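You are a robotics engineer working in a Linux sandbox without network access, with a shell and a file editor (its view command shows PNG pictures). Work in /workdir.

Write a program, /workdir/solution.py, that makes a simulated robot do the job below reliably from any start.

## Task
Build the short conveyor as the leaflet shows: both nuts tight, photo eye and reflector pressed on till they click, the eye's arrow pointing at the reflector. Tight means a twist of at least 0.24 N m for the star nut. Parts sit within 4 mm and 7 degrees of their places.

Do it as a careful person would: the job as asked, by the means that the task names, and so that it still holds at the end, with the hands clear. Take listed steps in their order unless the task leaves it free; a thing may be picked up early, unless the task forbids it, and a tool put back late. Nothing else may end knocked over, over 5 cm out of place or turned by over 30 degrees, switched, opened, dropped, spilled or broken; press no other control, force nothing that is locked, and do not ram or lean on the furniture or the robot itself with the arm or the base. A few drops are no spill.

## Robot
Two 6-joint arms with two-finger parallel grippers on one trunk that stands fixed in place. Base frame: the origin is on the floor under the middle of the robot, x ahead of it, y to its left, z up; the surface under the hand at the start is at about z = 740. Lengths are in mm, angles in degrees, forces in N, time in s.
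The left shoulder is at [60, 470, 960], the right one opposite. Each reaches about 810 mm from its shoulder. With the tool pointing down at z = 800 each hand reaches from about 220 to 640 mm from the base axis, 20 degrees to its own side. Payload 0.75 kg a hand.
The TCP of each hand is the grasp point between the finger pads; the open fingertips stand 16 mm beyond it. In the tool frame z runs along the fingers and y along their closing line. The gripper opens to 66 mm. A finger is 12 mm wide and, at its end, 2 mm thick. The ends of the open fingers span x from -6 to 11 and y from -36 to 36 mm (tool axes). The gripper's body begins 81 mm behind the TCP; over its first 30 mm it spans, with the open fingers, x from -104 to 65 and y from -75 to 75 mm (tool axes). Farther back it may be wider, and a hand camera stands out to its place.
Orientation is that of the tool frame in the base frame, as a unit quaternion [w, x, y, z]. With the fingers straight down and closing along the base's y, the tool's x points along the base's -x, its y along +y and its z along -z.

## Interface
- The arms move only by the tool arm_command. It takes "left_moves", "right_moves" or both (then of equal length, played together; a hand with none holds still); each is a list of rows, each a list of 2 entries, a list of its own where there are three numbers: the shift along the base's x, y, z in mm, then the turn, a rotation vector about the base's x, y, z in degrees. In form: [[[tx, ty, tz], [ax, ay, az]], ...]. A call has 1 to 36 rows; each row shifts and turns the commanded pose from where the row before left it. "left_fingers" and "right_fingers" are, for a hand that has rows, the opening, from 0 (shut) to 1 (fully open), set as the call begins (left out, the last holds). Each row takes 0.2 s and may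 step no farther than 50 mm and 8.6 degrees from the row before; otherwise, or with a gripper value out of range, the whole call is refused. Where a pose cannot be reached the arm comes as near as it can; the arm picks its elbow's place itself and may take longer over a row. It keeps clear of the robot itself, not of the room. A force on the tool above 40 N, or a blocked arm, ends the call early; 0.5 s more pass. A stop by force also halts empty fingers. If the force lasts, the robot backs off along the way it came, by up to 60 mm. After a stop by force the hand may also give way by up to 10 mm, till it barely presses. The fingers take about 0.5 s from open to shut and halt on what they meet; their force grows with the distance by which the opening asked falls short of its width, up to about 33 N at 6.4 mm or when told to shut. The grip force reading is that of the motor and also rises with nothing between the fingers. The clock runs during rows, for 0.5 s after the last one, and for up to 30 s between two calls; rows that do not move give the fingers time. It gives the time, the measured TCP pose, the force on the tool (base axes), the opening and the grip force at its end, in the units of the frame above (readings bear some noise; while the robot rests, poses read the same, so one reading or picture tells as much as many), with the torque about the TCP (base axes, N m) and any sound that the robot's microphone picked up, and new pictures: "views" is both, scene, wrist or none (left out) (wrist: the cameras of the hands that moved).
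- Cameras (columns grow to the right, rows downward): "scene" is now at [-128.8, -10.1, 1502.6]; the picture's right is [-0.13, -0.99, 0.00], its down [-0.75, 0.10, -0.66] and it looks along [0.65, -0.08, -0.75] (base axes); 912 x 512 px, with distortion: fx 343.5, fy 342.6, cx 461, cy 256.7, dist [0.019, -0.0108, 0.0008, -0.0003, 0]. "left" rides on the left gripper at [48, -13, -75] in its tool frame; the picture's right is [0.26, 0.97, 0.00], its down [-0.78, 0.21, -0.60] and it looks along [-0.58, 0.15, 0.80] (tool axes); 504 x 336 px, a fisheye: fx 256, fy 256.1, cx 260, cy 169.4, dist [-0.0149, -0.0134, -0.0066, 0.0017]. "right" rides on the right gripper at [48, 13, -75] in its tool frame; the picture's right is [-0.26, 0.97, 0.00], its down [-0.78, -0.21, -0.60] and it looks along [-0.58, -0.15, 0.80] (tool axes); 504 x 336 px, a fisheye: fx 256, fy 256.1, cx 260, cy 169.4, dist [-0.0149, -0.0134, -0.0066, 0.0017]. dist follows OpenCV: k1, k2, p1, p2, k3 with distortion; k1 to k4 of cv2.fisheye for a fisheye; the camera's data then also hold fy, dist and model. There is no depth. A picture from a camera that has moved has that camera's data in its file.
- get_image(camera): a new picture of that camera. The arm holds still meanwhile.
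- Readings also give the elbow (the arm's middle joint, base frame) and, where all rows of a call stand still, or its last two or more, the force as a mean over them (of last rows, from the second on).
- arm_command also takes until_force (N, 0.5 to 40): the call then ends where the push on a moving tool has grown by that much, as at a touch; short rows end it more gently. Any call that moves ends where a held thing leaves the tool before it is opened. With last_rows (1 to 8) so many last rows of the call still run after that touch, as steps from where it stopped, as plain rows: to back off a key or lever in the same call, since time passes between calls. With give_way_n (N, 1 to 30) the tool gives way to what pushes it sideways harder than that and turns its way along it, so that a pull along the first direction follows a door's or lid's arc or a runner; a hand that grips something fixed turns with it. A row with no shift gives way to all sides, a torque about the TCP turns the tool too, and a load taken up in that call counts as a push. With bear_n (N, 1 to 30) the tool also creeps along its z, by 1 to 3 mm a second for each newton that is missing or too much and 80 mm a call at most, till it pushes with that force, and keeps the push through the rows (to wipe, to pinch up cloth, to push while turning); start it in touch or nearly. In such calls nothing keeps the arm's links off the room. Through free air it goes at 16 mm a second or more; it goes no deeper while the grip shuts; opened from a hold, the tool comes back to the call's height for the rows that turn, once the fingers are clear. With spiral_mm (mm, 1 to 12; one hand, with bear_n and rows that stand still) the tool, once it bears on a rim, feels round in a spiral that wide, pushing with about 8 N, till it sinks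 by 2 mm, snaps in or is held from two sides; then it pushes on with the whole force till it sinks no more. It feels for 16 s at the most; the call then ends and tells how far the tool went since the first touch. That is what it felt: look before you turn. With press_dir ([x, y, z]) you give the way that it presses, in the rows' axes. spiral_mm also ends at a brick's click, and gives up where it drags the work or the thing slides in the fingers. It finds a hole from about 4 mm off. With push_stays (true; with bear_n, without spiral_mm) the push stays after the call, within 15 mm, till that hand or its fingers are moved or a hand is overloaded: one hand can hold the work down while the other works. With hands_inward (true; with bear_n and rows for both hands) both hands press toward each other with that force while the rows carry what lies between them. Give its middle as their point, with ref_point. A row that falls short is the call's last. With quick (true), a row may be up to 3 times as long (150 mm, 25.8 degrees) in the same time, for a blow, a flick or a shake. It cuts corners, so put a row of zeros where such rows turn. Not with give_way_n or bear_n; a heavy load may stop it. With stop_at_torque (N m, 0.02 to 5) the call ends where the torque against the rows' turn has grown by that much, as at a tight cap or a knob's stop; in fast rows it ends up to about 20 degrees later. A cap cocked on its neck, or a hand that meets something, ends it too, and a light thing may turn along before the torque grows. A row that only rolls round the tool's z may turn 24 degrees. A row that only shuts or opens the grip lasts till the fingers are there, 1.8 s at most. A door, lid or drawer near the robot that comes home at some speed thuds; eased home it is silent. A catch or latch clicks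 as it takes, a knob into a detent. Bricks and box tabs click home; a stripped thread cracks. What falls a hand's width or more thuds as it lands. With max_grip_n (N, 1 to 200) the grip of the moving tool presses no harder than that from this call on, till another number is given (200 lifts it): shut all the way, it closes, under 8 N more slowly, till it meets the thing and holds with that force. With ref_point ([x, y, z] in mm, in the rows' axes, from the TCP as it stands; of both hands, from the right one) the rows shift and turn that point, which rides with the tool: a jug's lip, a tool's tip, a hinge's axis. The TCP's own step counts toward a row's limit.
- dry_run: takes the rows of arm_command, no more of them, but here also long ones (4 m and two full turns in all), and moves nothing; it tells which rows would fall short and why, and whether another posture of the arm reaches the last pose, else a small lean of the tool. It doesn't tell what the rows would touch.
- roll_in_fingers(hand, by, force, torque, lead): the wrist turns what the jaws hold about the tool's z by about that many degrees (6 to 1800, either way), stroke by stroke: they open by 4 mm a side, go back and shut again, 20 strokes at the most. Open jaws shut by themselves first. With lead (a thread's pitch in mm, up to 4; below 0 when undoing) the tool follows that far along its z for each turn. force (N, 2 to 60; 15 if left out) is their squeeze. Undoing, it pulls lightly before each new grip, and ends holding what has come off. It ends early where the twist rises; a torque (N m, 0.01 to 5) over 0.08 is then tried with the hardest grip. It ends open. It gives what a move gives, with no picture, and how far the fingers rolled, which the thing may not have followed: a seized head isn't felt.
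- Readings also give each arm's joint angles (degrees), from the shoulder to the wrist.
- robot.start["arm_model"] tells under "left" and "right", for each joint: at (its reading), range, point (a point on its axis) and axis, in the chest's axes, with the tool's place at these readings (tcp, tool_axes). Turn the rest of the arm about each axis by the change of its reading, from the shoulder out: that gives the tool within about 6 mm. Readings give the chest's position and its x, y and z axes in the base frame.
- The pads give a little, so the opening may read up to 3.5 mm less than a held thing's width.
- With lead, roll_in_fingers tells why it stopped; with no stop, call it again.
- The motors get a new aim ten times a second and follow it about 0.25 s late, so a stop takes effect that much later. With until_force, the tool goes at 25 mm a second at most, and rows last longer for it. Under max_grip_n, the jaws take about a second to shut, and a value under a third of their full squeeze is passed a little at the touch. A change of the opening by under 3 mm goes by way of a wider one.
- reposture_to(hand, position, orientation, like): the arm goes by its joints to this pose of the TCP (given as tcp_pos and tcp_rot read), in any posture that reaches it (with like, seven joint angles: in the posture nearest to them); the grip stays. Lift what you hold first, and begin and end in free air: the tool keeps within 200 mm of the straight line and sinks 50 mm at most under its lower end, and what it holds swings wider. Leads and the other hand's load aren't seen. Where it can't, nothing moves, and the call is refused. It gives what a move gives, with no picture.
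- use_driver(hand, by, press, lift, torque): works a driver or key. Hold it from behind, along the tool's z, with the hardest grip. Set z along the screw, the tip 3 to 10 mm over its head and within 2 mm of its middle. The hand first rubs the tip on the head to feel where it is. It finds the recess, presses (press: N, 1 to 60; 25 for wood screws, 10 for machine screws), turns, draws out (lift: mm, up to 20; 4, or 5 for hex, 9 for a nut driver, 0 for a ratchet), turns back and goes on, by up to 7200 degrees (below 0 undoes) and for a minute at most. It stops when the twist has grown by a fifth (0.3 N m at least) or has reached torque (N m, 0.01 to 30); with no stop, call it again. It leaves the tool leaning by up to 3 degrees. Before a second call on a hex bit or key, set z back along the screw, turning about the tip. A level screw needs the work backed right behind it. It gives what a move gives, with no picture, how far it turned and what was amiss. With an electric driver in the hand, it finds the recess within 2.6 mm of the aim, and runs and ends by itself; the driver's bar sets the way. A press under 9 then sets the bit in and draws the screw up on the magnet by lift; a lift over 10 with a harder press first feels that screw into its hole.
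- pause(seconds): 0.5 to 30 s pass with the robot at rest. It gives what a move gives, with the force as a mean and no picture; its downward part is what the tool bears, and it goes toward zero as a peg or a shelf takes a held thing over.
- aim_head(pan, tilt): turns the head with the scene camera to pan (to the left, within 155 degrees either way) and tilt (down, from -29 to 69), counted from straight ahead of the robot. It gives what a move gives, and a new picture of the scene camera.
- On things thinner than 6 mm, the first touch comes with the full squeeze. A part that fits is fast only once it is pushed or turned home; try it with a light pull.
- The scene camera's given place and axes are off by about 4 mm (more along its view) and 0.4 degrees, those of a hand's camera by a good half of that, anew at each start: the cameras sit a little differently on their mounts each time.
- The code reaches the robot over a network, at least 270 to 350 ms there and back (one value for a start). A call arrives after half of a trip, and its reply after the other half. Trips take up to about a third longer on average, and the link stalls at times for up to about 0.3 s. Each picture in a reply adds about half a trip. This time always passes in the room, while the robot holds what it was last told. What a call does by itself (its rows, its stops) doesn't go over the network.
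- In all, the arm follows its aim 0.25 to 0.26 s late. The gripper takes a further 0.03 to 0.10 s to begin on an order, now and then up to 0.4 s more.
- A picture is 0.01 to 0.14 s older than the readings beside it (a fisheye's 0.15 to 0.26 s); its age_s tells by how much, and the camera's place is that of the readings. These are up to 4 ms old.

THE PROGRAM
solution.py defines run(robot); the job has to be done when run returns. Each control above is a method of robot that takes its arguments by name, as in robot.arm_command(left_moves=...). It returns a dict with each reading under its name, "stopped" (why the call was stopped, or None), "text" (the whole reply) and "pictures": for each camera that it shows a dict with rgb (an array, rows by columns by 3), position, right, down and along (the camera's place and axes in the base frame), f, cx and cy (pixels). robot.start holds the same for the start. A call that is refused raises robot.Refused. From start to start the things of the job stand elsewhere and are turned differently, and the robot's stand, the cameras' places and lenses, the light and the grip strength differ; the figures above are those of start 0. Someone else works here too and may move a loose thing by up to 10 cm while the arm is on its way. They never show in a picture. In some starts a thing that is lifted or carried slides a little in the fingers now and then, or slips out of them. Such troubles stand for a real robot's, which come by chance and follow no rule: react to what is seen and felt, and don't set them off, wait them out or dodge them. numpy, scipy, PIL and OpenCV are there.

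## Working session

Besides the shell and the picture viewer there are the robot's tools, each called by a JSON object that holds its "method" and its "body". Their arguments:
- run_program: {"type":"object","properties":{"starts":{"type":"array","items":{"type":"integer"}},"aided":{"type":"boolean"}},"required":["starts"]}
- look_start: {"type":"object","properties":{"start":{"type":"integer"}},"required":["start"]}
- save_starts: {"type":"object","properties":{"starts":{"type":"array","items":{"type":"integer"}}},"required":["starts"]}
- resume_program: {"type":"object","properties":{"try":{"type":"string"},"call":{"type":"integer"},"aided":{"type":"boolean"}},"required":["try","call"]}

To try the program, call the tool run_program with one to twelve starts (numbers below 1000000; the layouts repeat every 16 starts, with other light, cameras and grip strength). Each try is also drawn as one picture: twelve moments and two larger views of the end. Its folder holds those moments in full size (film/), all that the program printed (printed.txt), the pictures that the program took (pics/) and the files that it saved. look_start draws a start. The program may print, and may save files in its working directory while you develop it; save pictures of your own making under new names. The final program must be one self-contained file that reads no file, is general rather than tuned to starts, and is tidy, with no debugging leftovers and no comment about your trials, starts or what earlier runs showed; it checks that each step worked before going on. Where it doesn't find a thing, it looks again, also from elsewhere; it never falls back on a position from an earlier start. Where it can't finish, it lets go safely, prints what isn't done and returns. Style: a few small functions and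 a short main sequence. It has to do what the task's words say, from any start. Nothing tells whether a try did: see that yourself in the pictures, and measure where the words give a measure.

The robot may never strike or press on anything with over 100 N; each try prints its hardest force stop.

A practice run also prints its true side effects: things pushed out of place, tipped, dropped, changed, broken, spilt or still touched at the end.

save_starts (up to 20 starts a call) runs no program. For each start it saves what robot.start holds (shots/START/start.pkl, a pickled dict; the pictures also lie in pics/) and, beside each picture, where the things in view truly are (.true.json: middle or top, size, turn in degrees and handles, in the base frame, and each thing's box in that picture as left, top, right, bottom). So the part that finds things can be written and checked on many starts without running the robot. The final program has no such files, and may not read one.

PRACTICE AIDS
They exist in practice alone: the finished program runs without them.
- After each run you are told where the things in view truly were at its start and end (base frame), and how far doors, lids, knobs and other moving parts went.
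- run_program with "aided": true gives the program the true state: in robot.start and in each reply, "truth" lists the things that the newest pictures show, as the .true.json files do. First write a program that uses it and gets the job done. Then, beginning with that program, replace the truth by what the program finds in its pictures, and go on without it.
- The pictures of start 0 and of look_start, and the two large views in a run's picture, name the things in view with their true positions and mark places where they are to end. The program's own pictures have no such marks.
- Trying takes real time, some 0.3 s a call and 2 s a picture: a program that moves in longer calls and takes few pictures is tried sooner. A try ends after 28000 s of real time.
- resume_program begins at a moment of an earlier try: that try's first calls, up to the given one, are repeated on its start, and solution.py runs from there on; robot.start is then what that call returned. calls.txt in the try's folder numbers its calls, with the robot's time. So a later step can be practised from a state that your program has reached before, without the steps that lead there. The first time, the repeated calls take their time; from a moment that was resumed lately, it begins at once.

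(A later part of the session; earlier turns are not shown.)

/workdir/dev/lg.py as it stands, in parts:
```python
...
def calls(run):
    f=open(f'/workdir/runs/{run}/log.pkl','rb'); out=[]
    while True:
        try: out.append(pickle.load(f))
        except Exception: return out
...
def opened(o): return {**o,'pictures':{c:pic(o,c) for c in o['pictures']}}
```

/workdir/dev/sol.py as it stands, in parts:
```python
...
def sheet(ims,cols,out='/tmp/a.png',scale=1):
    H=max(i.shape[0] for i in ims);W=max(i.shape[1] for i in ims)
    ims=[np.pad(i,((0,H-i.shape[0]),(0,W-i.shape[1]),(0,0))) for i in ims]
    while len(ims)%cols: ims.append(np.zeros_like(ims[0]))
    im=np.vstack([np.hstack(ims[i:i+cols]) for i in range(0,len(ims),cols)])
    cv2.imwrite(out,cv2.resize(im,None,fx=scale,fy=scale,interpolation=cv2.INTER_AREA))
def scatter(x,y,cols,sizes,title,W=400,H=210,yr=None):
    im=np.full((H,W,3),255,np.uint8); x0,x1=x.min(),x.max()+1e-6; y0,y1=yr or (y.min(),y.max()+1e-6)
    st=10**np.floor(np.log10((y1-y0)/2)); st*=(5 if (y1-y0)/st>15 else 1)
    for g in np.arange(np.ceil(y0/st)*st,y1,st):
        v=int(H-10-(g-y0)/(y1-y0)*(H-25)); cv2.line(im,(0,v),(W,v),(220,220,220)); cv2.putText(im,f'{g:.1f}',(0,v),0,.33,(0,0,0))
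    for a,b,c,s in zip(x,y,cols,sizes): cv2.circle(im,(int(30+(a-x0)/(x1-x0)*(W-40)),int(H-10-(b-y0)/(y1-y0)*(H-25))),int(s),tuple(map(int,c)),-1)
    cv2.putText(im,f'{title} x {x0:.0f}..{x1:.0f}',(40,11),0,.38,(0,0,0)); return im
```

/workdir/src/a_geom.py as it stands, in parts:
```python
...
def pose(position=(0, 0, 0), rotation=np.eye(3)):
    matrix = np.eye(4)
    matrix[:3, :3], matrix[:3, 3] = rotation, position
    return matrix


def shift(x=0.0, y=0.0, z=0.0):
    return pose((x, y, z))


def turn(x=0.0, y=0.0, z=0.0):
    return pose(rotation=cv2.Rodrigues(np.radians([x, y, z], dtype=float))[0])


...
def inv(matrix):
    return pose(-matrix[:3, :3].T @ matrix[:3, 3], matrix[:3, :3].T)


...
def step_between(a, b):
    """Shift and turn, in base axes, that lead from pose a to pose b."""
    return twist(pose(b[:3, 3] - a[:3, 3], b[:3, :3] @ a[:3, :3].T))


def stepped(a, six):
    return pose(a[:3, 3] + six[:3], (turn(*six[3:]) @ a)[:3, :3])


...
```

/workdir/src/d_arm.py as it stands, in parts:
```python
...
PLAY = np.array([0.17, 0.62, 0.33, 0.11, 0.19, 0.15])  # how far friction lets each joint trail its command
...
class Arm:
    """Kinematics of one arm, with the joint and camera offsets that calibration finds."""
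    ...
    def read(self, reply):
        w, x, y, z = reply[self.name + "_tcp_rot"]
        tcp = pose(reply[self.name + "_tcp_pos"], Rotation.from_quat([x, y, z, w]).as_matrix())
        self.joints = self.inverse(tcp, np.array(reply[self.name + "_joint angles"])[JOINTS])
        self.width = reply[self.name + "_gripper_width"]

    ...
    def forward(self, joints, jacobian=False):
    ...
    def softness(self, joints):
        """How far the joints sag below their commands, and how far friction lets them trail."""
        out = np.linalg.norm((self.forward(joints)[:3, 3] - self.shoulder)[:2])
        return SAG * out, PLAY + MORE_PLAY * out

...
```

```bash
cd /workdir && cat mk.sh dev/rec.py dev/tail.py dev/x_nut.py dev/ev.sh dev/show.sh dev/rd.py dev/ed.py; cat dev/t32.py; ls runs | tail -20; nproc
```

```text
#!/bin/bash
cd /workdir
if [ "$1" = final ]; then cat src/[a-z]_*.py > solution.py; else cat src/[a-z]_*.py dev/rec.py dev/tail.py $1 > solution.py; fi
python3 -c "
import ast;ast.parse(open('solution.py').read())"; python3 -m pyflakes solution.py 2>/dev/null | head; wc -l solution.py

# ---- dev recorder
import pickle as _pk, time as _tm
np.set_printoptions(precision=1, suppress=True, linewidth=170)
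class Rec:
    def __init__(s,robot):
        s.r=robot; s.start=robot.start; s.Refused=robot.Refused; s.f=open('log.pkl','wb'); s.n=0; s.tag=''; s.t=0
        s.put('start',{},robot.start)
    def put(s,name,kw,out):
        o=dict(out)
        o['pictures']={c:{**p,'rgb':cv2.imencode('.png',p['rgb'])[1]} for c,p in (out.get('pictures') or {}).items()}
        _pk.dump((s.n,s.tag,name,kw,o),s.f); s.f.flush(); s.t=out.get('time_s',s.t)
    def __getattr__(s,name):
        def call(**kw):
            out=getattr(s.r,name)(**kw); s.n+=1; s.put(name,kw,out); return out
        return call
_L=[]
def log(*a):
    if not _L: _L.append(open('dev.txt','w'))
    print(*a,file=_L[0],flush=True)

# ---- dev tracing
import os as _os, traceback as _tb
_best={}; _R=[None]; _depth=[0]; _fits=[]
_os.makedirs('ov',exist_ok=True); cv2.setNumThreads(1)
def _short(x):
    if isinstance(x,np.ndarray) and x.shape==(4,4): return str(np.r_[x[:3,3],heading(x[:3,0]),np.degrees(np.arccos(min(1,abs(x[2,2]))))])
    if isinstance(x,Thing): return x.kind.name+_short(x.place)
    if isinstance(x,Arm): return x.name
    if isinstance(x,Seat): return f'seat{SEATS.index(x)}'
    if isinstance(x,tuple) and hasattr(x,'_fields') and 'spot' in x._fields: return f'plan({x.cost:.1f} {x.arm.name} g{x.grip} {_short(x.pick)} {None if x.spot is None else planar(x.spot)})'
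    if isinstance(x,(int,float,bool,str,np.floating,np.bool_)): return str(round(float(x),1)) if isinstance(x,float) else str(x)
    return ''
_DZ={'conveyor frame':42,'guide bar':13,'star nut':10,'end stop':30,'photo eye':19,'reflector':22}
def _true(b,name,P):
    T=[t for t in b.hands.reply.get('truth') or [] if name in t['name'] and 'cradle' not in t['name']]
    if T:
        t=min(T,key=lambda t:np.linalg.norm(t['centre']-P[:3,3])); c=apply(P,(0,0,_DZ.get(t['name'],0)))
        log(' '*_depth[0]+' T',name,'est-true',c-t['centre'],'yaw %.1f true %.0f tilt %.0f'%(heading(P[:3,0]),t['yaw'],t['tilt']),np.array(t['centre']))
def _truth(b,name,a,r):
    if name=='look_at': _true(b,a[1].kind.name,a[1].place)
    if name=='look_in_hand': _true(b,b.load.part.kind.name,b.load.part.place)
    if name=='look_at_frame': _true(b,'frame',r)
    if name=='check': _true(b,a[1].kind.name,b.layout.frame.place@a[2].place)
def _trace(cls,name):
    f=getattr(cls,name)
    def g(self,*a,**k):
        log(' '*_depth[0]+f'>{name} #{_R[0].n} t{_R[0].t:.0f}',*[_short(x) for x in a]); _depth[0]+=1; _R[0].tag=name
        try: r=f(self,*a,**k)
        except Trouble as e: log(' '*_depth[0]+f'!{name}',e); raise
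        finally: _depth[0]-=1
        if name in('look_at','look_in_hand','look_at_frame','check'): _truth(self,name,a,r)
        if _short(r): log(' '*_depth[0]+f'<{name}',_short(r))
        return r
    setattr(cls,name,g)
for _n in [n for n,f in vars(Builder).items() if callable(f) and n[0]!='_' and n not in('view','park','bodies','room','scene')]: _trace(Builder,_n)
_fit=View.fit
def _fit2(self,shape,place,spread,*a):
    sc,P=_fit(self,shape,place,spread,*a)
    if __import__('sys')._getframe(1).f_code.co_name not in('settle','evidence') and __import__('sys')._getframe(2).f_code.co_name!='settle':
        n=f'{_R[0].n:04d}_{sum(x==_R[0].n for x in _fits)}'; _fits.append(_R[0].n)
        if sc>=_best.get((_R[0].n,id(shape)),0): log(' '*_depth[0]+f'fit {n} {sc:.2f}',step_between(place,P)); _best[_R[0].n,id(shape)]=sc+.01
        _pk.dump((self.camera,place,P,sc,_R[0].tag,self.edges(shape,P)[1].astype(np.float32)),open(f'ov/{n}.pkl','wb'))
    return sc,P
View.fit=_fit2
_move=Hands.move
def _move2(self,arm,*goals,**k):
    r=_move(self,arm,*goals,**k); log(' '*_depth[0]+f'. #{_R[0].n} z{goals[-1][2,3]-BENCH:.0f} err',step_between(goals[-1],arm.tool),'F',np.array(r[arm.name+'_wrist_force']).round(),'w',arm.width,'Mz',r[arm.name+'_moment'][2],r['stopped'] or ''); return r
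Hands.move=_move2
_note=Hands.note
def _note2(self,r):
    _note(self,r)
    extra=[l for l in r['text'].split('\n') if not any(l.startswith(p) for p in('time_s','left','right','chest','head ','The picture','pictures','stops so far'))and l.strip()]
    if extra: log(' '*_depth[0]+f'~ #{_R[0].n}',' | '.join(extra)[:400])
    return r
Hands.note=_note2
_run=run
def run(robot):
    _R[0]=Rec(robot); t0=_tm.process_time()
    try: _run(_R[0])
    except Exception: log(_tb.format_exc()); print(_tb.format_exc()[-400:])
    print('sim',round(_R[0].t),'cpu',round(_tm.process_time()-t0))

del SEATS[:5]
_screw=Builder.screw
def _screw2(self):
    r=_screw(self); h=self.hands; arm=self.load.arm
    if arm.name=='left': return r
    h.rest([arm],2,views='wrist')
    for k in range(14):
        h.move(arm,arm.tool@turn(z=3))
        if 'crack' in h.reply['text'] or abs(h.reply[arm.name+'_moment'][2])>1.5: break
    h.relax(arm)
    return r
Builder.screw=_screw2
#!/bin/bash
# events of a run
grep -E "^ >carry|^ >drag|^ *!step|^ *~" runs/$1/dev.txt | sed -E 's/ +/ /g; s/\[ /[/g; s/ \]/]/g; s/stopped in row/STOP/; s/\(the readings are.*//; s/; the commanded pose is.*//; s/the (left|right) tool went since the first touch//; s/it sank and bears again, or is held from two sides/sank/; s/the force on the tool passed its limit at//' | cut -c1-${2:-110}
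#!/bin/bash
# show.sh run from to  (call numbers)
awk -v a=$2 -v b=$3 '{ if (match($0,/#[0-9]+/)) n=substr($0,RSTART+1,RLENGTH-1)+0; if (n>=a && n<=b) print }' /workdir/runs/$1/dev.txt | sed -E 's/ +/ /g; s/\[ /[/g; s/ \]/]/g; s/stopped in row/STOP/; s/\(the readings are.*//; s/; the commanded pose is.*//' | grep -v "^ ~ #[0-9]* STOP" | grep -vE "^ (File|[~^]+|return|try:|self\.|r=|raise|builder\.|goal =)|^Traceback|^During|^$" | cut -c1-${4:-150}
import sys; sys.path.insert(0,'/workdir/dev')
from lg import *
np.set_printoptions(precision=1,suppress=True,linewidth=200)
C=calls(sys.argv[1]); a,b=int(sys.argv[2]),int(sys.argv[3]); h=sys.argv[4]; what=sys.argv[5] if len(sys.argv)>5 else None
from scipy.spatial.transform import Rotation as R
for n,tag,name,kw,o in C[a:b+1]:
    q=o[h+'_tcp_rot']; M=R.from_quat(q[1:]+q[:1]).as_matrix()
    k={x:y for x,y in kw.items() if not x.endswith('moves') and x!='hand'}
    T=[(t['centre'],t['yaw'],t['tilt']) for t in o.get('truth') or [] if what and what in t['name']]
    print(n,'%.0fs'%o['time_s'],name[:4],k or '',np.array(o[h+'_tcp_pos']),'yaw %.0f'%np.degrees(np.arctan2(M[1,0],M[0,0])),'j6',o[h+'_joint angles'][6],'w',o[h+'_gripper_width'],'F',np.array(o[h+'_wrist_force']).round(),'Mz',o[h+'_moment'][2],T or '',o.get('sound',''))
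def sub(p,*pairs):
    p='/workdir/'+('' if '/' in p else 'src/')+p; s=open(p).read()
    for a,b in zip(pairs[::2],pairs[1::2]):
        assert a in s,(p,a)
        s=s.replace(a,b)
    open(p,'w').write(s)
def between(p,a,b,new):
    p='/workdir/'+('' if '/' in p else 'src/')+p; s=open(p).read(); i=s.index(a); j=s.index(b,i) if b else len(s)
    open(p,'w').write(s[:i]+new+s[j:])
from sol import *
def tcp(o,h):
    w,x,y,z=o[h+'_tcp_rot']; return pose(o[h+'_tcp_pos'],Rotation.from_quat([x,y,z,w]).as_matrix())
for run in sys.argv[1:]:
    C=calls(run); st=opened(C[0][4])
    for h in('left','right'):
        arm=Arm(h,st); segs=[[]]; cmd=tcp(st,h); n0=[0]
        for n,tag,name,kw,o in C[1:]:
            if name!='arm_command' or h+'_moves' not in kw: continue
            if o['stopped']: cmd=tcp(o,h); segs.append([]); n0.append(n); continue
            if 'bear_n' in kw: cmd=None
            if cmd is None: continue
            for s,t in kw[h+'_moves']: cmd=stepped(cmd,np.r_[s,t])
            arm.read(o); segs[-1].append((cmd,arm.joints))
        for S,n in zip(segs,n0):
            if len(S)<25: continue
            Ji=[np.linalg.inv(arm.forward(q,True)[1]) for c,q in S]; F=[arm.forward(q) for c,q in S]
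            def leads(x): return np.array([j@step_between(f,shift(*x[:3])@c@turn(*x[3:6])) for (c,q),j,f in zip(S,Ji,F)])
            sag=np.array([arm.softness(q)[0] for c,q in S]); play=np.array([arm.softness(q)[1] for c,q in S])
            x=least_squares(lambda x:((leads(x)+sag)/play).ravel(),np.zeros(6),loss='soft_l1').x
            L=leads(x)+sag; print(run,h,n,len(S),'d',x.round(1),'mean',L.mean(0).round(2),'sd',L.std(0).round(2))
010_start0
010_start5
010_start6
010_start8
011_start0
011_start1
011_start2
011_start4
011_start5
011_start7
012_start0
012_start1
012_start2
012_start4
012_start5
012_start7
013_start0
014_start0
014_start1
014_start5
2
```

```bash
cd /workdir && grep -n ">screw" runs/014_start*/dev.txt | head; cat dev/lg.py dev/sol.py; python3 - <<'E'
import sys; sys.path.insert(0,'dev')
from lg import *
C=calls('014_start0')
print(C[0][4]['arm_model']['left'])
E
```

```text
runs/014_start0/dev.txt:420:   >screw #228 t604
runs/014_start0/dev.txt:509:   >screw #292 t790
runs/014_start1/dev.txt:519:   >screw #287 t747
runs/014_start5/dev.txt:541:   >screw #302 t782
runs/014_start5/dev.txt:625:   >screw #352 t892
import pickle,cv2,numpy as np
def calls(run):
    f=open(f'/workdir/runs/{run}/log.pkl','rb'); out=[]
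    while True:
        try: out.append(pickle.load(f))
        except Exception: return out
def pic(o,c):
    p=dict(o['pictures'][c])
    if p['rgb'].ndim<3: p['rgb']=cv2.imdecode(p['rgb'],1)
    return p
def opened(o): return {**o,'pictures':{c:pic(o,c) for c in o['pictures']}}
import glob,sys,os,time,json,pickle
sys.path.insert(0,'/workdir/dev')
for _f in sorted(glob.glob('/workdir/src/[a-z]_*.py')):
    exec(compile(open(_f).read(),_f,'exec'))
from lg import *
np.set_printoptions(precision=2, suppress=True, linewidth=170)
def overlay(v,items,s=2,rot=True):
    im=cv2.resize(v.picture['rgb'][:,:,::-1],None,fx=s,fy=s,interpolation=cv2.INTER_CUBIC)
    for it in items:
        for u in v.edges(it[0],it[1])[1]: cv2.circle(im,(int((u[0]+.5)*s*16-8),int((u[1]+.5)*s*16-8)),12,it[2] if len(it)>2 else (255,0,255),-1,cv2.LINE_AA,4)
    return np.ascontiguousarray(im[::-1,::-1]) if rot and v.picture['model']=='fisheye' else im
def sheet(ims,cols,out='/tmp/a.png',scale=1):
    H=max(i.shape[0] for i in ims);W=max(i.shape[1] for i in ims)
    ims=[np.pad(i,((0,H-i.shape[0]),(0,W-i.shape[1]),(0,0))) for i in ims]
    while len(ims)%cols: ims.append(np.zeros_like(ims[0]))
    im=np.vstack([np.hstack(ims[i:i+cols]) for i in range(0,len(ims),cols)])
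    cv2.imwrite(out,cv2.resize(im,None,fx=scale,fy=scale,interpolation=cv2.INTER_AREA))
def scatter(x,y,cols,sizes,title,W=400,H=210,yr=None):
    im=np.full((H,W,3),255,np.uint8); x0,x1=x.min(),x.max()+1e-6; y0,y1=yr or (y.min(),y.max()+1e-6)
    st=10**np.floor(np.log10((y1-y0)/2)); st*=(5 if (y1-y0)/st>15 else 1)
    for g in np.arange(np.ceil(y0/st)*st,y1,st):
        v=int(H-10-(g-y0)/(y1-y0)*(H-25)); cv2.line(im,(0,v),(W,v),(220,220,220)); cv2.putText(im,f'{g:.1f}',(0,v),0,.33,(0,0,0))
    for a,b,c,s in zip(x,y,cols,sizes): cv2.circle(im,(int(30+(a-x0)/(x1-x0)*(W-40)),int(H-10-(b-y0)/(y1-y0)*(H-25))),int(s),tuple(map(int,c)),-1)
    cv2.putText(im,f'{title} x {x0:.0f}..{x1:.0f}',(40,11),0,.38,(0,0,0)); return im
{'at': [53.68, 25.51, 0.0, 61.39, 0.02, 93.93, 53.56], 'range': [[-175.0, 175.0], [-104.0, 70.0], [0.0, 0.0], [2.0, 178.0], [-175.0, 175.0], [-105.0, 126.0], [-175.0, 175.0]], 'point': [[60.0, 470.0, -48.1], [60.0, 470.0, 0.0], [60.0, 470.0, 0.0], [168.4, 322.6, 245.1], [286.6, 161.7, 255.9], [345.8, 81.2, 261.3], [344.9, 82.4, 156.6]], 'axis': [[0.0, 0.0, -1.0], [0.8057, 0.5923, 0.0], [0.0, 0.0, 0.0], [0.8057, 0.5923, 0.0], [-0.5914, 0.8045, -0.0541], [0.8057, 0.5923, -0.0003], [0.0088, -0.0114, 0.9999]], 'slides': [False, False, False, False, False, False, False], 'tcp': [344.1, 83.5, 61.6], 'tool_axes': [[-1.0, 0.0013, 0.008], [0.0014, 0.9999, 0.0114], [-0.008, 0.0114, -0.9999]]}
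```

```bash
cd /workdir && dev/show.sh 014_start0 215 250 170; python3 dev/rd.py 014_start0 226 246 left nut | cut -c1-260
```

```text
 . #215 z23 err [0.6 1. -1.2 0.3 -0.4 -0.] F [21. 6. -8.] w 45.5 Mz 0.0 
 . #216 z23 err [-0.2 1.2 0.9 0.2 -0.1 0.2] F [-4. -1. -8.] w 45.5 Mz -0.01 
 <pick plan(1.6 right g5 [557.9 -305.4 762.8 -158.6 0.] None)
 >fit #217 t588 seat2 
 >line_up #217 t588 [0. 82. 76. 120. 0.] 11
 >outlook #217 t588 [432.4 -92.7 866.9 -149.2 0.]
 <outlook [392.4 -132.7 866.9 -149.2 0.]
 >travel #217 t588 right [392.4 -132.7 866.9 -149.2 0.]
 . #218 z40 err [-1. -0.3 -1.3 -0.1 0.3 -0.1] F [-3. -2. -8.] w 30.8 Mz 0.03 
 . #219 z127 err [-2.9 0.2 1. -0.1 0. -0.2] F [-1. -2. -8.] w 30.8 Mz -0.03 
 >look_in_hand #219 t593
 fit 0220_0 0.88 [-0. -0.1 0.1 -0. 0. 0.]
 T star nut est-true [4.4 -1.2 -0.6] yaw -59.4 true -120 tilt 0 [385. -131. 854.]
 >look_at_frame #220 t594 
 fit 0220_1 0.83 [-1.3 0.6 1.1 -0.1 -0.1 -0.2]
 fit 0220_2 0.85 [-1.3 0.5 -3.8 -0.1 -0.1 -0.2]
 T frame est-true [2.7 -1.2 1.2] yaw -179.4 true -180 tilt 0 [427. -9. 782.]
 <look_at_frame [429.7 -10.2 741.2 -179.4 0.1]
 >travel #220 t594 right [430.5 -91.9 868.3 -149.4 0.2]
 . #221 z143 err [0.2 0.7 2.1 0.2 0.2 0.2] F [-1. -2. -8.] w 30.8 Mz -0.01 
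 . #222 z143 err [-1. 1.9 -0.3 0. 0.1 0.2] F [-17. -15. -1.] w 30.8 Mz 0.02 
 . #223 z128 err [2.3 0.8 1.1 0. -0.1 0.] F [4. 4. 6.] w 30.8 Mz 0.04 
 >look_in_hand #223 t598
 fit 0224_0 0.90 [0. -0. 0.1 -0. -0. 0.]
 T star nut est-true [3.9 -1.4 -0.1] yaw -59.4 true -120 tilt 0 [429. -90. 854.]
 fit 0224_1 0.78 [0.1 -0.4 -0.3 0. 0. -0.]
 . #225 z121 err [0.4 -1.1 -1.1 -0.1 -0.1 0.] F [4. 3. 5.] w 30.8 Mz 0.05 
 . #226 z116 err [-0.6 -0.5 -3.7 -0.3 0.2 -0.1] F [-7. -8. 2.] w 30.8 Mz 0.04 
 . #227 z113 err [-0.7 0.2 -0.5 0.1 0.1 0.1] F [18. 17. -3.] w 30.8 Mz 0.0 
 <line_up [430.7 -92.2 842.1 -149.4 0.1]
 >lower #227 t603 [430.7 -92.2 849.1 -149.4 0.1]
 . #228 z109 err [0.1 -0.7 -0.1 0. -0.1 0.1] F [-7. -6. 1.] w 30.7 Mz 0.03 
 <lower True
 >screw #228 t604
 . #231 z103 err [0.2 0.5 2.7 -2.1 0.8 0.6] F [-14. -13. -8.] w 30.2 Mz 0.08 
 . #234 z103 err [0.7 -0.5 6.2 1. 0.2 -0.4] F [-11. -11. -3.] w 45.9 Mz -0.1 
 . #237 z102 err [-0. -1.2 2.1 -0.8 -0.5 0.4] F [-14. -16. 14.] w 29.6 Mz 0.11 
 . #240 z102 err [3.2 2.4 1.9 0.8 -0.7 -0.] F [-5. -5. -6.] w 46.2 Mz 0.04 
 . #243 z101 err [1. 2.5 -0.5 0.3 -1.3 1.] F [-8. -10. 4.] w 29.8 Mz 0.07 
 . #246 z101 err [-0.5 1.6 8.9 1.9 -0.3 -0.4] F [1. 0. -2.] w 45.4 Mz -0.04 
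 . #249 z100 err [0.6 0.7 8.1 0.5 -0.2 0.3] F [11. 9. 13.] w 29.8 Mz 0.13 
226 602s arm_  [ 194.1  567.8 1058.6] yaw -163 j6 -16.8 w 65.8 F [-2. -1.  0.] Mz -0.01 [([294.0, 210.0, 750.0], -121.0, 0), ([426.0, -92.0, 838.0], -120.0, 0)] 
227 603s arm_  [ 194.1  567.8 1058.6] yaw -163 j6 -16.8 w 65.8 F [-1.  0.  0.] Mz -0.02 [([294.0, 210.0, 750.0], -121.0, 0), ([426.0, -91.0, 838.0], -120.0, 0)] 
228 604s arm_  [ 194.1  567.8 1058.6] yaw -163 j6 -16.8 w 65.8 F [-2. -1. -1.] Mz -0.04 [([294.0, 210.0, 750.0], -121.0, 0), ([428.0, -92.0, 835.0], -123.0, 2)] 
229 622s arm_ {'bear_n': 6, 'press_dir': [0, 0, -1], 'spiral_mm': 3} [ 194.1  568.2 1058.6] yaw -163 j6 -16.8 w 65.8 F [-0. -1.  0.] Mz -0.01 [([294.0, 210.0, 750.0], -121.0, 0), ([428.0, -91.0, 833.0], -131.0, 0)] 
230 623s arm_ {'until_force': 0.5} [ 194.1  568.2 1058.6] yaw -163 j6 -16.8 w 65.8 F [-1.  0.  0.] Mz -0.01 [([294.0, 210.0, 750.0], -121.0, 0), ([428.0, -91.0, 833.0], -131.0, 0)] 
231 629s arm_ {'stop_at_torque': 0.3} [ 194.1  568.2 1058.5] yaw -163 j6 -16.8 w 65.8 F [-1. -0. -0.] Mz 0.01 [([294.0, 210.0, 750.0], -121.0, 0), ([427.0, -92.0, 833.0], 83.0, 0)] 
232 631s arm_ {'right_fingers': 0.696969696969697} [ 194.1  568.2 1058.5] yaw -163 j6 -16.8 w 65.8 F [-1. -0. -0.] Mz 0.01 [([294.0, 210.0, 750.0], -121.0, 0), ([427.0, -92.0, 833.0], 83.0, 0)] 
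233 639s arm_  [ 194.1  568.2 1058.5] yaw -163 j6 -16.8 w 65.8 F [-1. -0. -0.] Mz -0.04 [([294.0, 210.0, 750.0], -121.0, 0), ([427.0, -92.0, 833.0], 83.0, 0)] 
234 642s arm_  [ 194.1  568.2 1058.5] yaw -163 j6 -16.8 w 65.8 F [-0. -1.  0.] Mz -0.02 [([294.0, 210.0, 750.0], -121.0, 0), ([427.0, -92.0, 833.0], 83.0, 0)] 
235 644s arm_ {'right_fingers': 0.0} [ 194.2  568.2 1058.5] yaw -163 j6 -16.8 w 65.8 F [-2.  0.  0.] Mz -0.01 [([294.0, 210.0, 750.0], -121.0, 0), ([427.0, -92.0, 833.0], 83.0, 0)] 
236 653s arm_ {'stop_at_torque': 0.3} [ 194.2  568.2 1058.4] yaw -163 j6 -16.8 w 65.8 F [-2.  1. -0.] Mz 0.01 [([294.0, 210.0, 750.0], -121.0, 0), ([427.0, -92.0, 832.0], -158.0, 0)] 
237 656s arm_ {'stop_at_torque': 0.3} [ 194.2  568.2 1058.4] yaw -163 j6 -16.8 w 65.8 F [-0. -0.  0.] Mz -0.02 [([294.0, 210.0, 750.0], -121.0, 0), ([427.0, -92.0, 832.0], 140.0, 0)] 
238 657s arm_ {'right_fingers': 0.696969696969697} [ 194.2  568.2 1058.4] yaw -163 j6 -16.8 w 65.8 F [-0.  0.  0.] Mz 0.01 [([294.0, 210.0, 750.0], -121.0, 0), ([427.0, -92.0, 832.0], 140.0, 0)] 
239 665s arm_  [ 194.2  568.2 1058.4] yaw -163 j6 -16.8 w 65.8 F [-0.  1. -0.] Mz 0.0 [([294.0, 210.0, 750.0], -121.0, 0), ([427.0, -92.0, 832.0], 140.0, 0)] 
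240 668s arm_  [ 194.2  568.2 1058.4] yaw -162 j6 -16.8 w 65.8 F [-0.  0. -1.] Mz 0.02 [([294.0, 210.0, 750.0], -121.0, 0), ([427.0, -92.0, 832.0], 140.0, 0)] 
241 670s arm_ {'right_fingers': 0.0} [ 194.2  568.2 1058.4] yaw -162 j6 -16.8 w 65.8 F [ 0. -0. -0.] Mz 0.0 [([294.0, 210.0, 750.0], -121.0, 0), ([427.0, -92.0, 832.0], 144.0, 0)] 
242 679s arm_ {'stop_at_torque': 0.3} [ 194.2  568.2 1058.4] yaw -162 j6 -16.8 w 65.8 F [ 0. -1.  0.] Mz 0.0 [([294.0, 210.0, 750.0], -121.0, 0), ([427.0, -92.0, 831.0], -102.0, 0)] 
243 682s arm_ {'stop_at_torque': 0.3} [ 194.2  568.2 1058.4] yaw -162 j6 -16.8 w 65.8 F [-0. -0. -0.] Mz -0.02 [([294.0, 210.0, 750.0], -121.0, 0), ([427.0, -92.0, 831.0], -156.0, 0)] 
244 683s arm_ {'right_fingers': 0.696969696969697} [ 194.2  568.2 1058.4] yaw -162 j6 -16.8 w 65.8 F [-0.  0. -0.] Mz -0.01 [([294.0, 210.0, 750.0], -121.0, 0), ([427.0, -92.0, 831.0], -156.0, 0)] 
245 692s arm_  [ 194.2  568.2 1058.4] yaw -162 j6 -16.8 w 65.8 F [-0. -1. -0.] Mz 0.0 [([294.0, 210.0, 750.0], -121.0, 0), ([427.0, -92.0, 831.0], -156.0, 0)] 
246 694s arm_  [ 194.2  568.3 1058.4] yaw -162 j6 -16.8 w 65.8 F [ 0. -0.  1.] Mz 0.03 [([294.0, 210.0, 750.0], -121.0, 0), ([427.0, -92.0, 831.0], -156.0, 0)] 
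```

```bash
cd /workdir && python3 dev/rd.py 014_start0 226 252 right | cut -c1-200; python3 - <<'E'
import sys; sys.path.insert(0,'dev')
from lg import *
C=calls('014_start0')
for i in (229,230): print(C[i][3], C[i][4]['text'][:1500],'\n')
E
```

```text
226 602s arm_  [426.5 -98.2 851.8] yaw -151 j6 14.4 w 30.8 F [-7. -8.  2.] Mz 0.04  
227 603s arm_  [426.5 -97.5 852. ] yaw -151 j6 14.1 w 30.8 F [18. 17. -3.] Mz 0.0  
228 604s arm_  [427.2 -98.4 848.4] yaw -151 j6 14.1 w 30.7 F [-7. -6.  1.] Mz 0.03  
229 622s arm_ {'bear_n': 6, 'press_dir': [0, 0, -1], 'spiral_mm': 3} [427.4 -98.1 845. ] yaw -151 j6 14.3 w 30.2 F [-21. -22.  13.] Mz 0.03  
230 623s arm_ {'until_force': 0.5} [427.2 -98.2 845. ] yaw -151 j6 14.3 w 30.2 F [-5. -4. -1.] Mz 0.02  
231 629s arm_ {'stop_at_torque': 0.3} [427.3 -97.6 845.2] yaw 64 j6 159.9 w 30.2 F [-14. -13.  -8.] Mz 0.08  
232 631s arm_ {'right_fingers': 0.696969696969697} [427.7 -98.1 845.4] yaw 63 j6 160.9 w 45.9 F [ 1. -0. -2.] Mz 0.02  
233 639s arm_  [ 425.5 -100.   840.6] yaw -58 j6 -79.3 w 45.9 F [-5. -4. -4.] Mz 0.02  
234 642s arm_  [428.  -98.6 848.8] yaw 3 j6 -140.2 w 45.9 F [-11. -11.  -3.] Mz -0.1  
235 644s arm_ {'right_fingers': 0.0} [428.2 -98.5 849. ] yaw 3 j6 -140.8 w 30.1 F [-3. -3.  1.] Mz -0.03  
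236 653s arm_ {'stop_at_torque': 0.3} [427.8 -99.7 843.7] yaw 125 j6 98.6 w 29.6 F [-2. -6. 18.] Mz 0.07  
237 656s arm_ {'stop_at_torque': 0.3} [427.1 -99.5 843.4] yaw 64 j6 160.2 w 29.6 F [-14. -16.  14.] Mz 0.11  
238 657s arm_ {'right_fingers': 0.696969696969697} [426.2 -98.8 833.4] yaw 63 j6 160.6 w 46.2 F [-6. -6.  5.] Mz 0.09  
239 665s arm_  [429.4 -96.8 842.2] yaw -52 j6 -85.2 w 46.2 F [ 2.  2. -4.] Mz 0.03  
240 668s arm_  [430.5 -95.9 843.3] yaw 3 j6 -139.9 w 46.2 F [-5. -5. -6.] Mz 0.04  
241 670s arm_ {'right_fingers': 0.0} [432.  -97.9 843.3] yaw 3 j6 -140.0 w 29.5 F [ 3.  1. -0.] Mz 0.04  
242 679s arm_ {'stop_at_torque': 0.3} [425.6 -96.1 839.9] yaw 118 j6 105.5 w 29.8 F [-12. -13.   6.] Mz 0.05  
243 682s arm_ {'stop_at_torque': 0.3} [428.3 -96.  839.7] yaw 64 j6 159.7 w 29.8 F [ -8. -10.   4.] Mz 0.07  
244 683s arm_ {'right_fingers': 0.696969696969697} [424.9 -97.7 834.7] yaw 63 j6 160.4 w 45.4 F [-8. -8.  1.] Mz 0.01  
245 692s arm_  [425.3 -98.8 841.9] yaw -58 j6 -79.5 w 45.4 F [-4. -3. -5.] Mz 0.0  
246 694s arm_  [426.9 -96.6 849.4] yaw 3 j6 -140.6 w 45.4 F [ 1.  0. -2.] Mz -0.04  
247 696s arm_ {'right_fingers': 0.0} [428.2 -98.1 848.9] yaw 4 j6 -141.1 w 30.0 F [-2. -4.  0.] Mz 0.0  
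248 705s arm_ {'stop_at_torque': 0.3} [426.9 -97.6 848.1] yaw 125 j6 98.3 w 30.1 F [ 7.  6. 12.] Mz 0.05  
249 708s arm_ {'stop_at_torque': 0.3} [427.9 -97.5 847.5] yaw 63 j6 159.6 w 29.8 F [11.  9. 13.] Mz 0.13  
250 709s arm_ {'right_fingers': 0.696969696969697} [427.  -97.1 845.9] yaw 63 j6 159.8 w 46.2 F [2. 2. 5.] Mz 0.04  
251 718s arm_  [425.3 -98.6 833.6] yaw -51 j6 -85.7 w 46.2 F [-6. -5.  0.] Mz -0.02  
252 720s arm_  [424.8 -99.4 833.7] yaw 3 j6 -140.4 w 46.2 F [-8. -8.  1.] Mz -0.01  
{'bear_n': 6, 'press_dir': [0, 0, -1], 'spiral_mm': 3, 'right_moves': [[[0.0, 0.0, 0.0], [0.0, 0.0, 0.0]], [[0.0, 0.0, 0.0], [0.0, 0.0, 0.0]], [[0.0, 0.0, 0.0], [0.0, 0.0, 0.0]], [[0.0, 0.0, 0.0], [0.0, 0.0, 0.0]]]} time_s: 622.0
left_tcp_pos: [194.1, 568.2, 1058.6]
left_tcp_rot: [-0.007, -0.151, 0.988, 0.013]
left_wrist_force: [-0.5, -1.2, 0.1]
left_mean force: [-0.92, -0.61, -0.12]
left_moment: [0.03, -0.02, -0.01]
left_gripper_width: 65.8
left_grip_force: 0.0
left_joint angles: [-34.1, -36.9, 0.0, 122.6, -1.8, 94.5, -16.8]
left_elbow: [-48.6, 399.0, 1232.9]
right_tcp_pos: [427.4, -98.1, 845.0]
right_tcp_rot: [-0.023, -0.248, 0.968, 0.018]
right_wrist_force: [-21.2, -22.2, 12.6]
right_mean force: [1.01, -0.23, 10.56]
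right_moment: [0.18, -0.24, 0.03]
right_gripper_width: 30.2
right_grip_force: 33.0
right_joint angles: [44.2, 41.8, 0.0, 67.6, 3.2, 72.0, 14.3]
right_elbow: [231.4, -298.7, 1145.4]
right joints allow a turn about the tool's z of: [160.0, -190.0]
the right tool went since the first touch: [0.3, 0.2, -2.3]
chest position: [-0.2, -0.2, 959.9]
chest axes: [[1.0, 0.0, 0.0004], [0.0, 1.0, 0.0002], [-0.0004, -0.0002, 1.0]]
head pan, tilt: [0.0, 49.9] 

{'until_force': 0.5, 'right_moves': [[[-2.552677258404742, -2.673086563046496, 1.5291981689500744], [0.0, 0.0, 0.0]], [[-2.552677258404799, -2.6730865630465104, 1.5291981689499607], [0.0, 0.0, 0.0]], [[-2.552677258404742, -2.673086563046496, 1.5291981689500744], [0.0, 0.0, 0.0]]]} time_s: 623.3
left_tcp_pos: [194.1, 568.2, 1058.6]
left_tcp_rot: [-0.007, -0.151, 0.988, 0.013]
left_wrist_force: [-1.0, 0.4, 0.3]
left_moment: [0.01, -0.03, -0.01]
left_gripper_width: 65.8
left_grip_force: 0.0
left_joint angles: [-34.1, -36.9, 0.0, 122.6, -1.8, 94.5, -16.8]
left_elbow: [-48.6, 399.0, 1232.9]
right_tcp_pos: [427.2, -98.2, 845.0]
right_tcp_rot: [-0.023, -0.249, 0.968, 0.017]
right_wrist_force: [-4.9, -3.8, -1.2]
right_moment: [0.35, -0.25, 0.02]
right_gripper_width: 30.2
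right_grip_force: 32.9
right_joint angles: [44.2, 41.8, 0.0, 67.6, 3.2, 72.0, 14.3]
right_elbow: [231.4, -298.7, 1145.4]
right joints allow a turn about the tool's z of: [160.0, -190.0]
chest position: [0.1, -0.0, 959.9]
chest axes: [[1.0, 0.0, 0.0], [0.0, 1.0, 0.0], [0.0, 0.0, 1.0]]
head pan, tilt: [0.0, 49.9]
stopped in row 2 (right hand): the force on the tool changed by as much as was asked; the commanded pose now lies on the row's line, as far along as the tool got 
```

```bash
cd /workdir && grep -hoE "stopped in row [0-9]+ \([a-z ]+\): .*|stopped [a-z]+ .*" runs/01[0-4]*/dev.txt | sed -E 's/row [0-9]+/row N/; s/left|right/X/g; s/[-0-9.]+/n/g' | cut -c1-260 | sort | uniq -c | sort -rn | head -20
cat > dev/t33.py <<'E'
from sol import *
def tcp(o,h):
    w,x,y,z=o[h+'_tcp_rot']; return pose(o[h+'_tcp_pos'],Rotation.from_quat([x,y,z,w]).as_matrix())
for run in sys.argv[1:]:
    C=calls(run); st=opened(C[0][4])
    for h in('left','right'):
        arm=Arm(h,st); cmd=tcp(st,h); S=[]
        for n,tag,name,kw,o in C[1:]:
            if name!='arm_command' or h+'_moves' not in kw: continue
            if o['stopped'] or 'bear_n' in kw: break
            for s,t in kw[h+'_moves']: cmd=stepped(cmd,np.r_[s,t])
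            arm.read(o)
            if arm.width<60 and o[h+'_grip_force']>5: continue
            J=arm.forward(arm.joints,True)[1]
            tau=J.T@np.r_[np.array(o[h+'_wrist_force'])*180/np.pi/1000,o[h+'_moment']]
            S.append((cmd,arm.joints,tau,np.linalg.inv(J),arm.forward(arm.joints),arm.softness(arm.joints)[0]))
        if len(S)<15: continue
        tau=np.array([s[2] for s in S]); sag=np.array([s[5] for s in S])
        def leads(x): return np.array([s[3]@step_between(s[4],shift(*x[:3])@s[0]@turn(*x[3:6])) for s in S])
        def res(x): return (leads(x)+sag*x[12]-tau*x[6:12])
        r=least_squares(lambda x:(res(x)/PLAY).ravel(),np.r_[np.zeros(12),1],loss='soft_l1'); x=r.x
        print(run,h,len(S),'d',x[:6].round(1),'c',x[6:12].round(3),'sag',x[12].round(2),'\n   sd lead',(leads(x)+sag).std(0),'res',res(x).std(0),'mean',res(x).mean(0),'tau sd',tau.std(0))
E
cd dev && python3 t33.py 014_start0 014_start1 012_start2 012_start4 012_start7
```

```text
     69 stopped in row N (X hand): the force on the tool passed its limit at n N (the readings are from after the stop); the commanded pose is now the measured one
     27 stopped in row N (X hand): the force on the tool changed by as much as was asked; the commanded pose now lies on the row's line, as far along as the tool got
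     19 stopped in row N (X hand): it sank and bears again, or is held from two sides; the commanded pose is now the measured one
      9 stopped in row N (X hand): the held thing X the tool; the commanded pose is now the measured one
      6 stopped in row N (X hand): the arm was blocked; the commanded pose is now the measured one
      6 stopped in row N (X hand): the arm was blocked (hand on something outside); the commanded pose is now the measured one
      3 stopped on its way
      2 stopped in row N (X hand): the torque grew by the amount asked; the commanded pose is now the measured one
014_start0 left 42 d [-1.3 -0.   7.8  1.1 -0.6 -0.1] c [-0.03  0.07 -0.19 -0.03  0.03 -2.33] sag 0.14 
   sd lead [0.21 1.04 0.81 0.23 0.51 0.35] res [0.21 0.95 0.43 0.23 0.48 0.35] mean [-0.03 -0.18 -0.23 -0.06 -0.03  0.03] tau sd [0.71 1.67 3.83 0.28 2.5  0.05]
014_start0 right 39 d [ 0.6  0.1  8.1 -0.7 -0.9  0. ] c [-0.17 -0.14 -0.1  -0.01  0.01 -2.4 ] sag 0.37 
   sd lead [0.27 0.93 0.49 0.16 0.27 0.33] res [0.25 0.86 0.32 0.16 0.27 0.31] mean [-0.07 -0.05 -0.25 -0.04 -0.   -0.02] tau sd [0.42 2.04 3.85 0.21 2.19 0.05]
014_start1 left 53 d [-1.4 -0.4  7.6  0.7 -0.5  0.2] c [-0.11 -0.08 -0.14 -0.15  0.03  0.83] sag 0.21 
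   sd lead [0.25 1.07 0.64 0.17 0.29 0.29] res [0.24 0.96 0.27 0.18 0.28 0.28] mean [ 0.01 -0.21 -0.11 -0.09 -0.   -0.01] tau sd [0.52 2.16 4.05 0.18 2.51 0.04]
014_start1 right 50 d [ 1.2 -2.7  8.5 -1.1 -0.6  0.1] c [-0.1  -0.16 -0.12 -0.36 -0.03 -3.06] sag 0.18 
   sd lead [0.22 0.94 0.44 0.16 0.28 0.29] res [0.22 0.81 0.33 0.15 0.28 0.28] mean [-0.04 -0.06 -0.21 -0.01 -0.1  -0.01] tau sd [0.32 1.77 3.11 0.13 1.97 0.04]
012_start2 left 128 d [ 3.3 -0.2  6.3 -3.6 -0.3 -9.7] c [-0.04 -0.31 -0.15 -0.98  0.05 -2.79] sag 0.05 
   sd lead [1.54 1.65 2.32 3.14 2.41 5.96] res [1.54 1.55 2.24 3.1  2.41 5.96] mean [ 0.02  0.09 -0.52 -0.14  0.67  3.09] tau sd [0.57 1.94 3.49 0.21 2.28 0.05]
012_start2 right 85 d [ 17.5 -69.5   0.9  -1.8   0.5  -4.3] c [ -0.47  -0.22  -0.1   -0.21  -0.02 132.92] sag 0.27 
   sd lead [ 5.38  4.13  6.45  0.69  3.2  11.33] res [ 5.35  4.28  6.42  0.68  3.2  11.52] mean [-3.88 -0.41  1.94  0.4  -1.23 -2.38] tau sd [0.49 2.04 3.17 0.2  1.74 0.04]
012_start4 left 71 d [-0.5  1.2  7.3  1.  -0.6  0. ] c [-0.2  -0.16 -0.14 -0.24 -0.02 -1.08] sag 0.25 
   sd lead [0.2  1.12 0.46 0.18 0.34 0.26] res [0.18 0.96 0.3  0.18 0.34 0.25] mean [ 0.   -0.14 -0.22  0.   -0.13 -0.  ] tau sd [0.44 1.74 3.51 0.21 2.47 0.04]
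012_start4 right 71 d [-0.7 -3.2  6.6 -0.9 -0.6  0. ] c [-0.06 -0.19 -0.1  -0.13  0.02  1.14] sag 0.36 
   sd lead [0.54 0.99 0.75 0.33 0.54 1.25] res [0.53 0.88 0.65 0.33 0.54 1.24] mean [ 0.07 -0.02 -0.28 -0.04  0.11  0.53] tau sd [0.58 2.18 3.9  0.23 2.27 0.05]
012_start7 left 63 d [-3.8 -0.4  3.6  0.5 -0.2 -0.7] c [-0.17 -0.37 -0.17  0.04  0.04 -2.48] sag 0.09 
   sd lead [ 2.93  3.93  7.34  5.58 10.48 16.63] res [ 2.92  3.8   7.39  5.58 10.49 16.62] mean [ -0.65  -0.68   0.65   3.17   0.03 -10.69] tau sd [0.5  1.45 2.98 0.24 2.   0.04]
012_start7 right 88 d [  3.2 -33.7 -32.   -3.    5.4   1. ] c [ -2.19   0.2    0.17   1.57  -0.18 -19.81] sag -1.67 
   sd lead [14.35 11.63 18.38  7.15  9.4  35.27] res [14.32 11.43 18.33  7.14  9.33 35.28] mean [ 7.3   0.11 -1.25 -3.34  1.28 25.07] tau sd [0.38 1.8  3.19 0.2  2.11 0.05]
```

```bash
cd /workdir && cat > dev/t33.py <<'E'
from sol import *
def tcp(o,h):
    w,x,y,z=o[h+'_tcp_rot']; return pose(o[h+'_tcp_pos'],Rotation.from_quat([x,y,z,w]).as_matrix())
X=[];Y=[];O=[]
for run in sys.argv[1:]:
    C=calls(run); st=opened(C[0][4])
    for h in('left','right'):
        arm=Arm(h,st); cmd=tcp(st,h); S=[]
        for n,tag,name,kw,o in C[1:]:
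            if name!='arm_command' or h+'_moves' not in kw: continue
            if o['stopped'] or 'bear_n' in kw: break
            for s,t in kw[h+'_moves']: cmd=stepped(cmd,np.r_[s,t])
            arm.read(o)
            if arm.width<60 and o[h+'_grip_force']>5: continue
            J=arm.forward(arm.joints,True)[1]
            tau=np.r_[(J.T@np.r_[np.array(o[h+'_wrist_force'])*180/np.pi/1000,0,0,0])[:3],(J.T@np.r_[0,0,0,o[h+'_moment']])[3:]]
            S.append((cmd,arm.joints,tau,np.linalg.inv(J),arm.forward(arm.joints),arm.softness(arm.joints)[0],not np.any(kw[h+'_moves'][-1])))
        if len(S)<15: continue
        tau=np.array([s[2] for s in S]); sag=np.array([s[5] for s in S])
        def leads(x): return np.array([s[3]@step_between(s[4],shift(*x[:3])@s[0]@turn(*x[3:6])) for s in S])
        x=least_squares(lambda x:((leads(x)+sag)/PLAY).ravel(),np.zeros(6),loss='soft_l1').x
        X+=list(tau); Y+=list(leads(x)+sag); O+=[s[6] for s in S]
X=np.array(X);Y=np.array(Y)
sheet([scatter(X[:,k],Y[:,k],[(0,0,255) if s else (255,0,0) for s in O],[2]*len(X),f'j{k} lead vs tau',yr=(-3,3) if k in(1,2) else (-1,1)) for k in range(6)],3)
E
cd dev && python3 t33.py 014_start0 014_start1 012_start4 014_start5
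```

```text
(no output)
```

View /tmp/a.png

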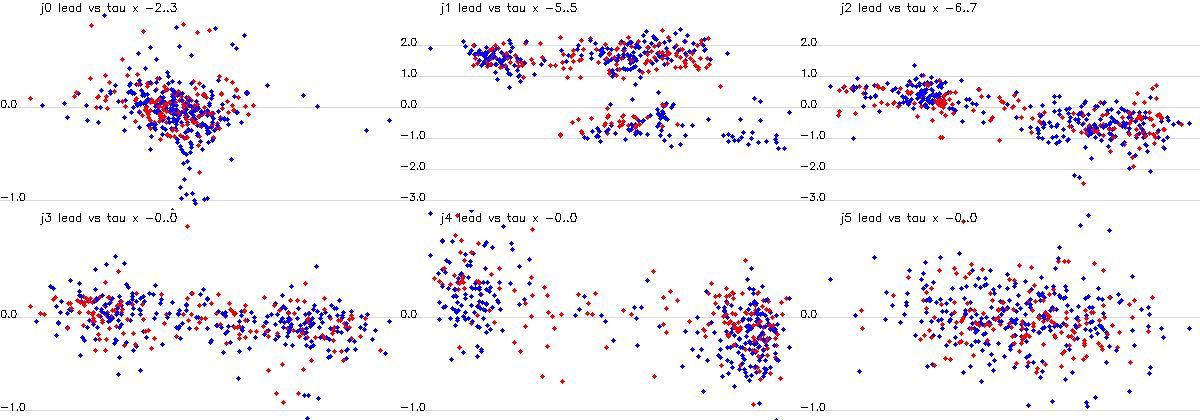

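```bash
cd /workdir && cat > dev/t34.py <<'E'
from sol import *
def tcp(o,h):
    w,x,y,z=o[h+'_tcp_rot']; return pose(o[h+'_tcp_pos'],Rotation.from_quat([x,y,z,w]).as_matrix())
for run in sys.argv[1:]:
    C=calls(run); st=opened(C[0][4])
    for h in('left','right'):
        arm=Arm(h,st); segs=[[]]; cmd=tcp(st,h); n0=[0]
        for n,tag,name,kw,o in C[1:]:
            if name!='arm_command' or h+'_moves' not in kw: continue
            if o['stopped']:
                cmd=tcp(o,h) if 'measured one' in o['text'] else None; segs.append([]); n0.append(n); continue
            if 'bear_n' in kw: cmd=None
            if cmd is None: continue
            before=arm.joints
            for s,t in kw[h+'_moves']: cmd=stepped(cmd,np.r_[s,t])
            arm.read(o)
            if np.abs(step_between(arm.forward(arm.joints),cmd)[3:]).max()>7: cmd=None; continue
            segs[-1].append((cmd,arm.joints))
        for S,n in zip(segs,n0):
            if len(S)<25: continue
            Ji=[np.linalg.inv(arm.forward(q,True)[1]) for c,q in S]; F=[arm.forward(q) for c,q in S]
            def leads(x): return np.array([j@step_between(f,shift(*x[:3])@c@turn(*x[3:6])) for (c,q),j,f in zip(S,Ji,F)])
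            sag=np.array([arm.softness(q)[0] for c,q in S]); play=np.array([arm.softness(q)[1] for c,q in S])
            x=least_squares(lambda x:((leads(x)+sag-x[6:])/play).ravel(),np.zeros(12),loss='soft_l1').x
            L=leads(x)+sag; L0=leads(np.zeros(6))+sag; print(run,h,n,len(S),'d',x[:6].round(1),'mean',L.mean(0).round(2),'sd',L.std(0).round(2),'\n      none: mean',L0.mean(0).round(2),'sd',L0.std(0).round(2))
E
cd dev && python3 t34.py 014_start0 014_start1 012_start4 014_start5 012_start2
```

```text
014_start0 left 0 58 d [-0.   0.9  6.2  1.  -0.5 -6.2] mean [-0.2   1.57 -0.21 -0.03 -0.27  5.98] sd [0.19 1.05 0.72 0.22 0.47 0.38] 
      none: mean [ 0.34  2.56 -0.74 -1.31 -0.14  1.1 ] sd [0.32 1.14 1.05 0.87 0.96 0.92]
014_start0 right 0 56 d [ 1.1  1.2  8.4 -0.8 -0.9  1.2] mean [ 0.06  1.14 -0.43  0.07  0.17  1.28] sd [0.28 0.98 0.46 0.28 0.26 0.41] 
      none: mean [ 0.44  1.93 -0.04 -1.   -0.62  0.95] sd [0.28 1.06 0.72 0.53 0.79 0.52]
014_start1 left 0 76 d [-1.1 -0.7  6.7  0.6 -0.5 -0.4] mean [ 0.08  1.12 -0.12 -0.13 -0.17  0.54] sd [0.31 1.15 0.6  0.24 0.32 0.48] 
      none: mean [ 0.2   2.06 -0.3  -0.8  -0.58  0.76] sd [0.36 1.15 0.76 0.65 0.51 0.8 ]
014_start1 right 0 75 d [ 2.2 -3.1  6.2 -1.1 -0.5 -1.1] mean [-0.05  1.73 -0.28  0.04 -0.34 -1.17] sd [0.35 1.   0.42 0.29 0.29 0.4 ] 
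      none: mean [ 0.86  2.41 -0.31 -1.28 -0.84  1.5 ] sd [0.36 1.21 0.87 0.54 0.89 0.61]
012_start4 left 0 112 d [-0.2  0.7  8.6  1.  -0.7  1.2] mean [ 0.03  0.97 -0.38 -0.04  0.03 -1.23] sd [0.18 1.2  0.49 0.26 0.33 0.34] 
      none: mean [ 0.39  2.23 -0.76 -1.09 -0.2   1.17] sd [0.47 1.3  1.02 1.24 1.02 1.26]
012_start4 left 234 97 d [ 4.4 -5.3 13.2 -1.3 -1.1 -3.7] mean [ 0.04  1.07 -0.47 -0.12  0.05  3.2 ] sd [0.19 1.21 0.54 0.26 0.36 0.3 ] 
      none: mean [-0.4   1.99  0.63  0.36 -0.4  -1.  ] sd [0.97 1.28 0.74 0.39 0.53 0.92]
012_start4 right 0 121 d [ 2.1 -3.2  5.9 -0.9 -0.7  1.9] mean [-0.01  1.46 -0.75 -0.15  0.11  2.64] sd [0.56 1.13 0.77 0.39 0.51 1.4 ] 
      none: mean [ 0.78  2.37 -1.16 -1.    0.1   1.93] sd [0.68 1.22 1.1  1.03 0.89 1.57]
014_start5 left 0 81 d [-1.4 -0.8  8.4  0.7 -0.9  0.7] mean [ 0.06  0.8  -0.24  0.05  0.14 -0.58] sd [0.31 1.18 0.57 0.28 0.39 0.42] 
      none: mean [ 0.27  2.16 -0.8  -0.9   0.03  0.94] sd [0.41 1.2  0.8  0.77 0.94 0.83]
014_start5 right 0 73 d [ 1.5 -0.4  8.3 -1.  -0.6  6. ] mean [ 0.02  1.12 -0.25  0.04  0.03  5.89] sd [0.33 0.98 0.57 0.33 0.37 0.35] 
      none: mean [ 0.62  2.1  -0.16 -1.35 -0.53  1.4 ] sd [0.39 1.1  0.8  0.92 0.92 0.99]
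012_start2 left 0 64 d [-0.2  0.4  8.8  1.  -0.6 -1.6] mean [-0.03  1.37 -0.38  0.02 -0.15  1.6 ] sd [0.22 1.19 0.61 0.29 0.33 0.4 ] 
      none: mean [ 0.18  2.62 -0.76 -0.17 -0.37  0.12] sd [0.47 1.27 0.97 1.47 0.85 1.34]
012_start2 right 0 58 d [ 0.5  1.5  7.7 -0.6 -0.7  5.3] mean [ 0.09  1.38 -0.63 -0.02  0.28  5.35] sd [0.25 1.01 0.52 0.19 0.35 0.31] 
      none: mean [ 0.31  2.21 -0.4  -0.92 -0.31  0.79] sd [0.23 1.07 0.69 0.42 0.65 0.47]
```

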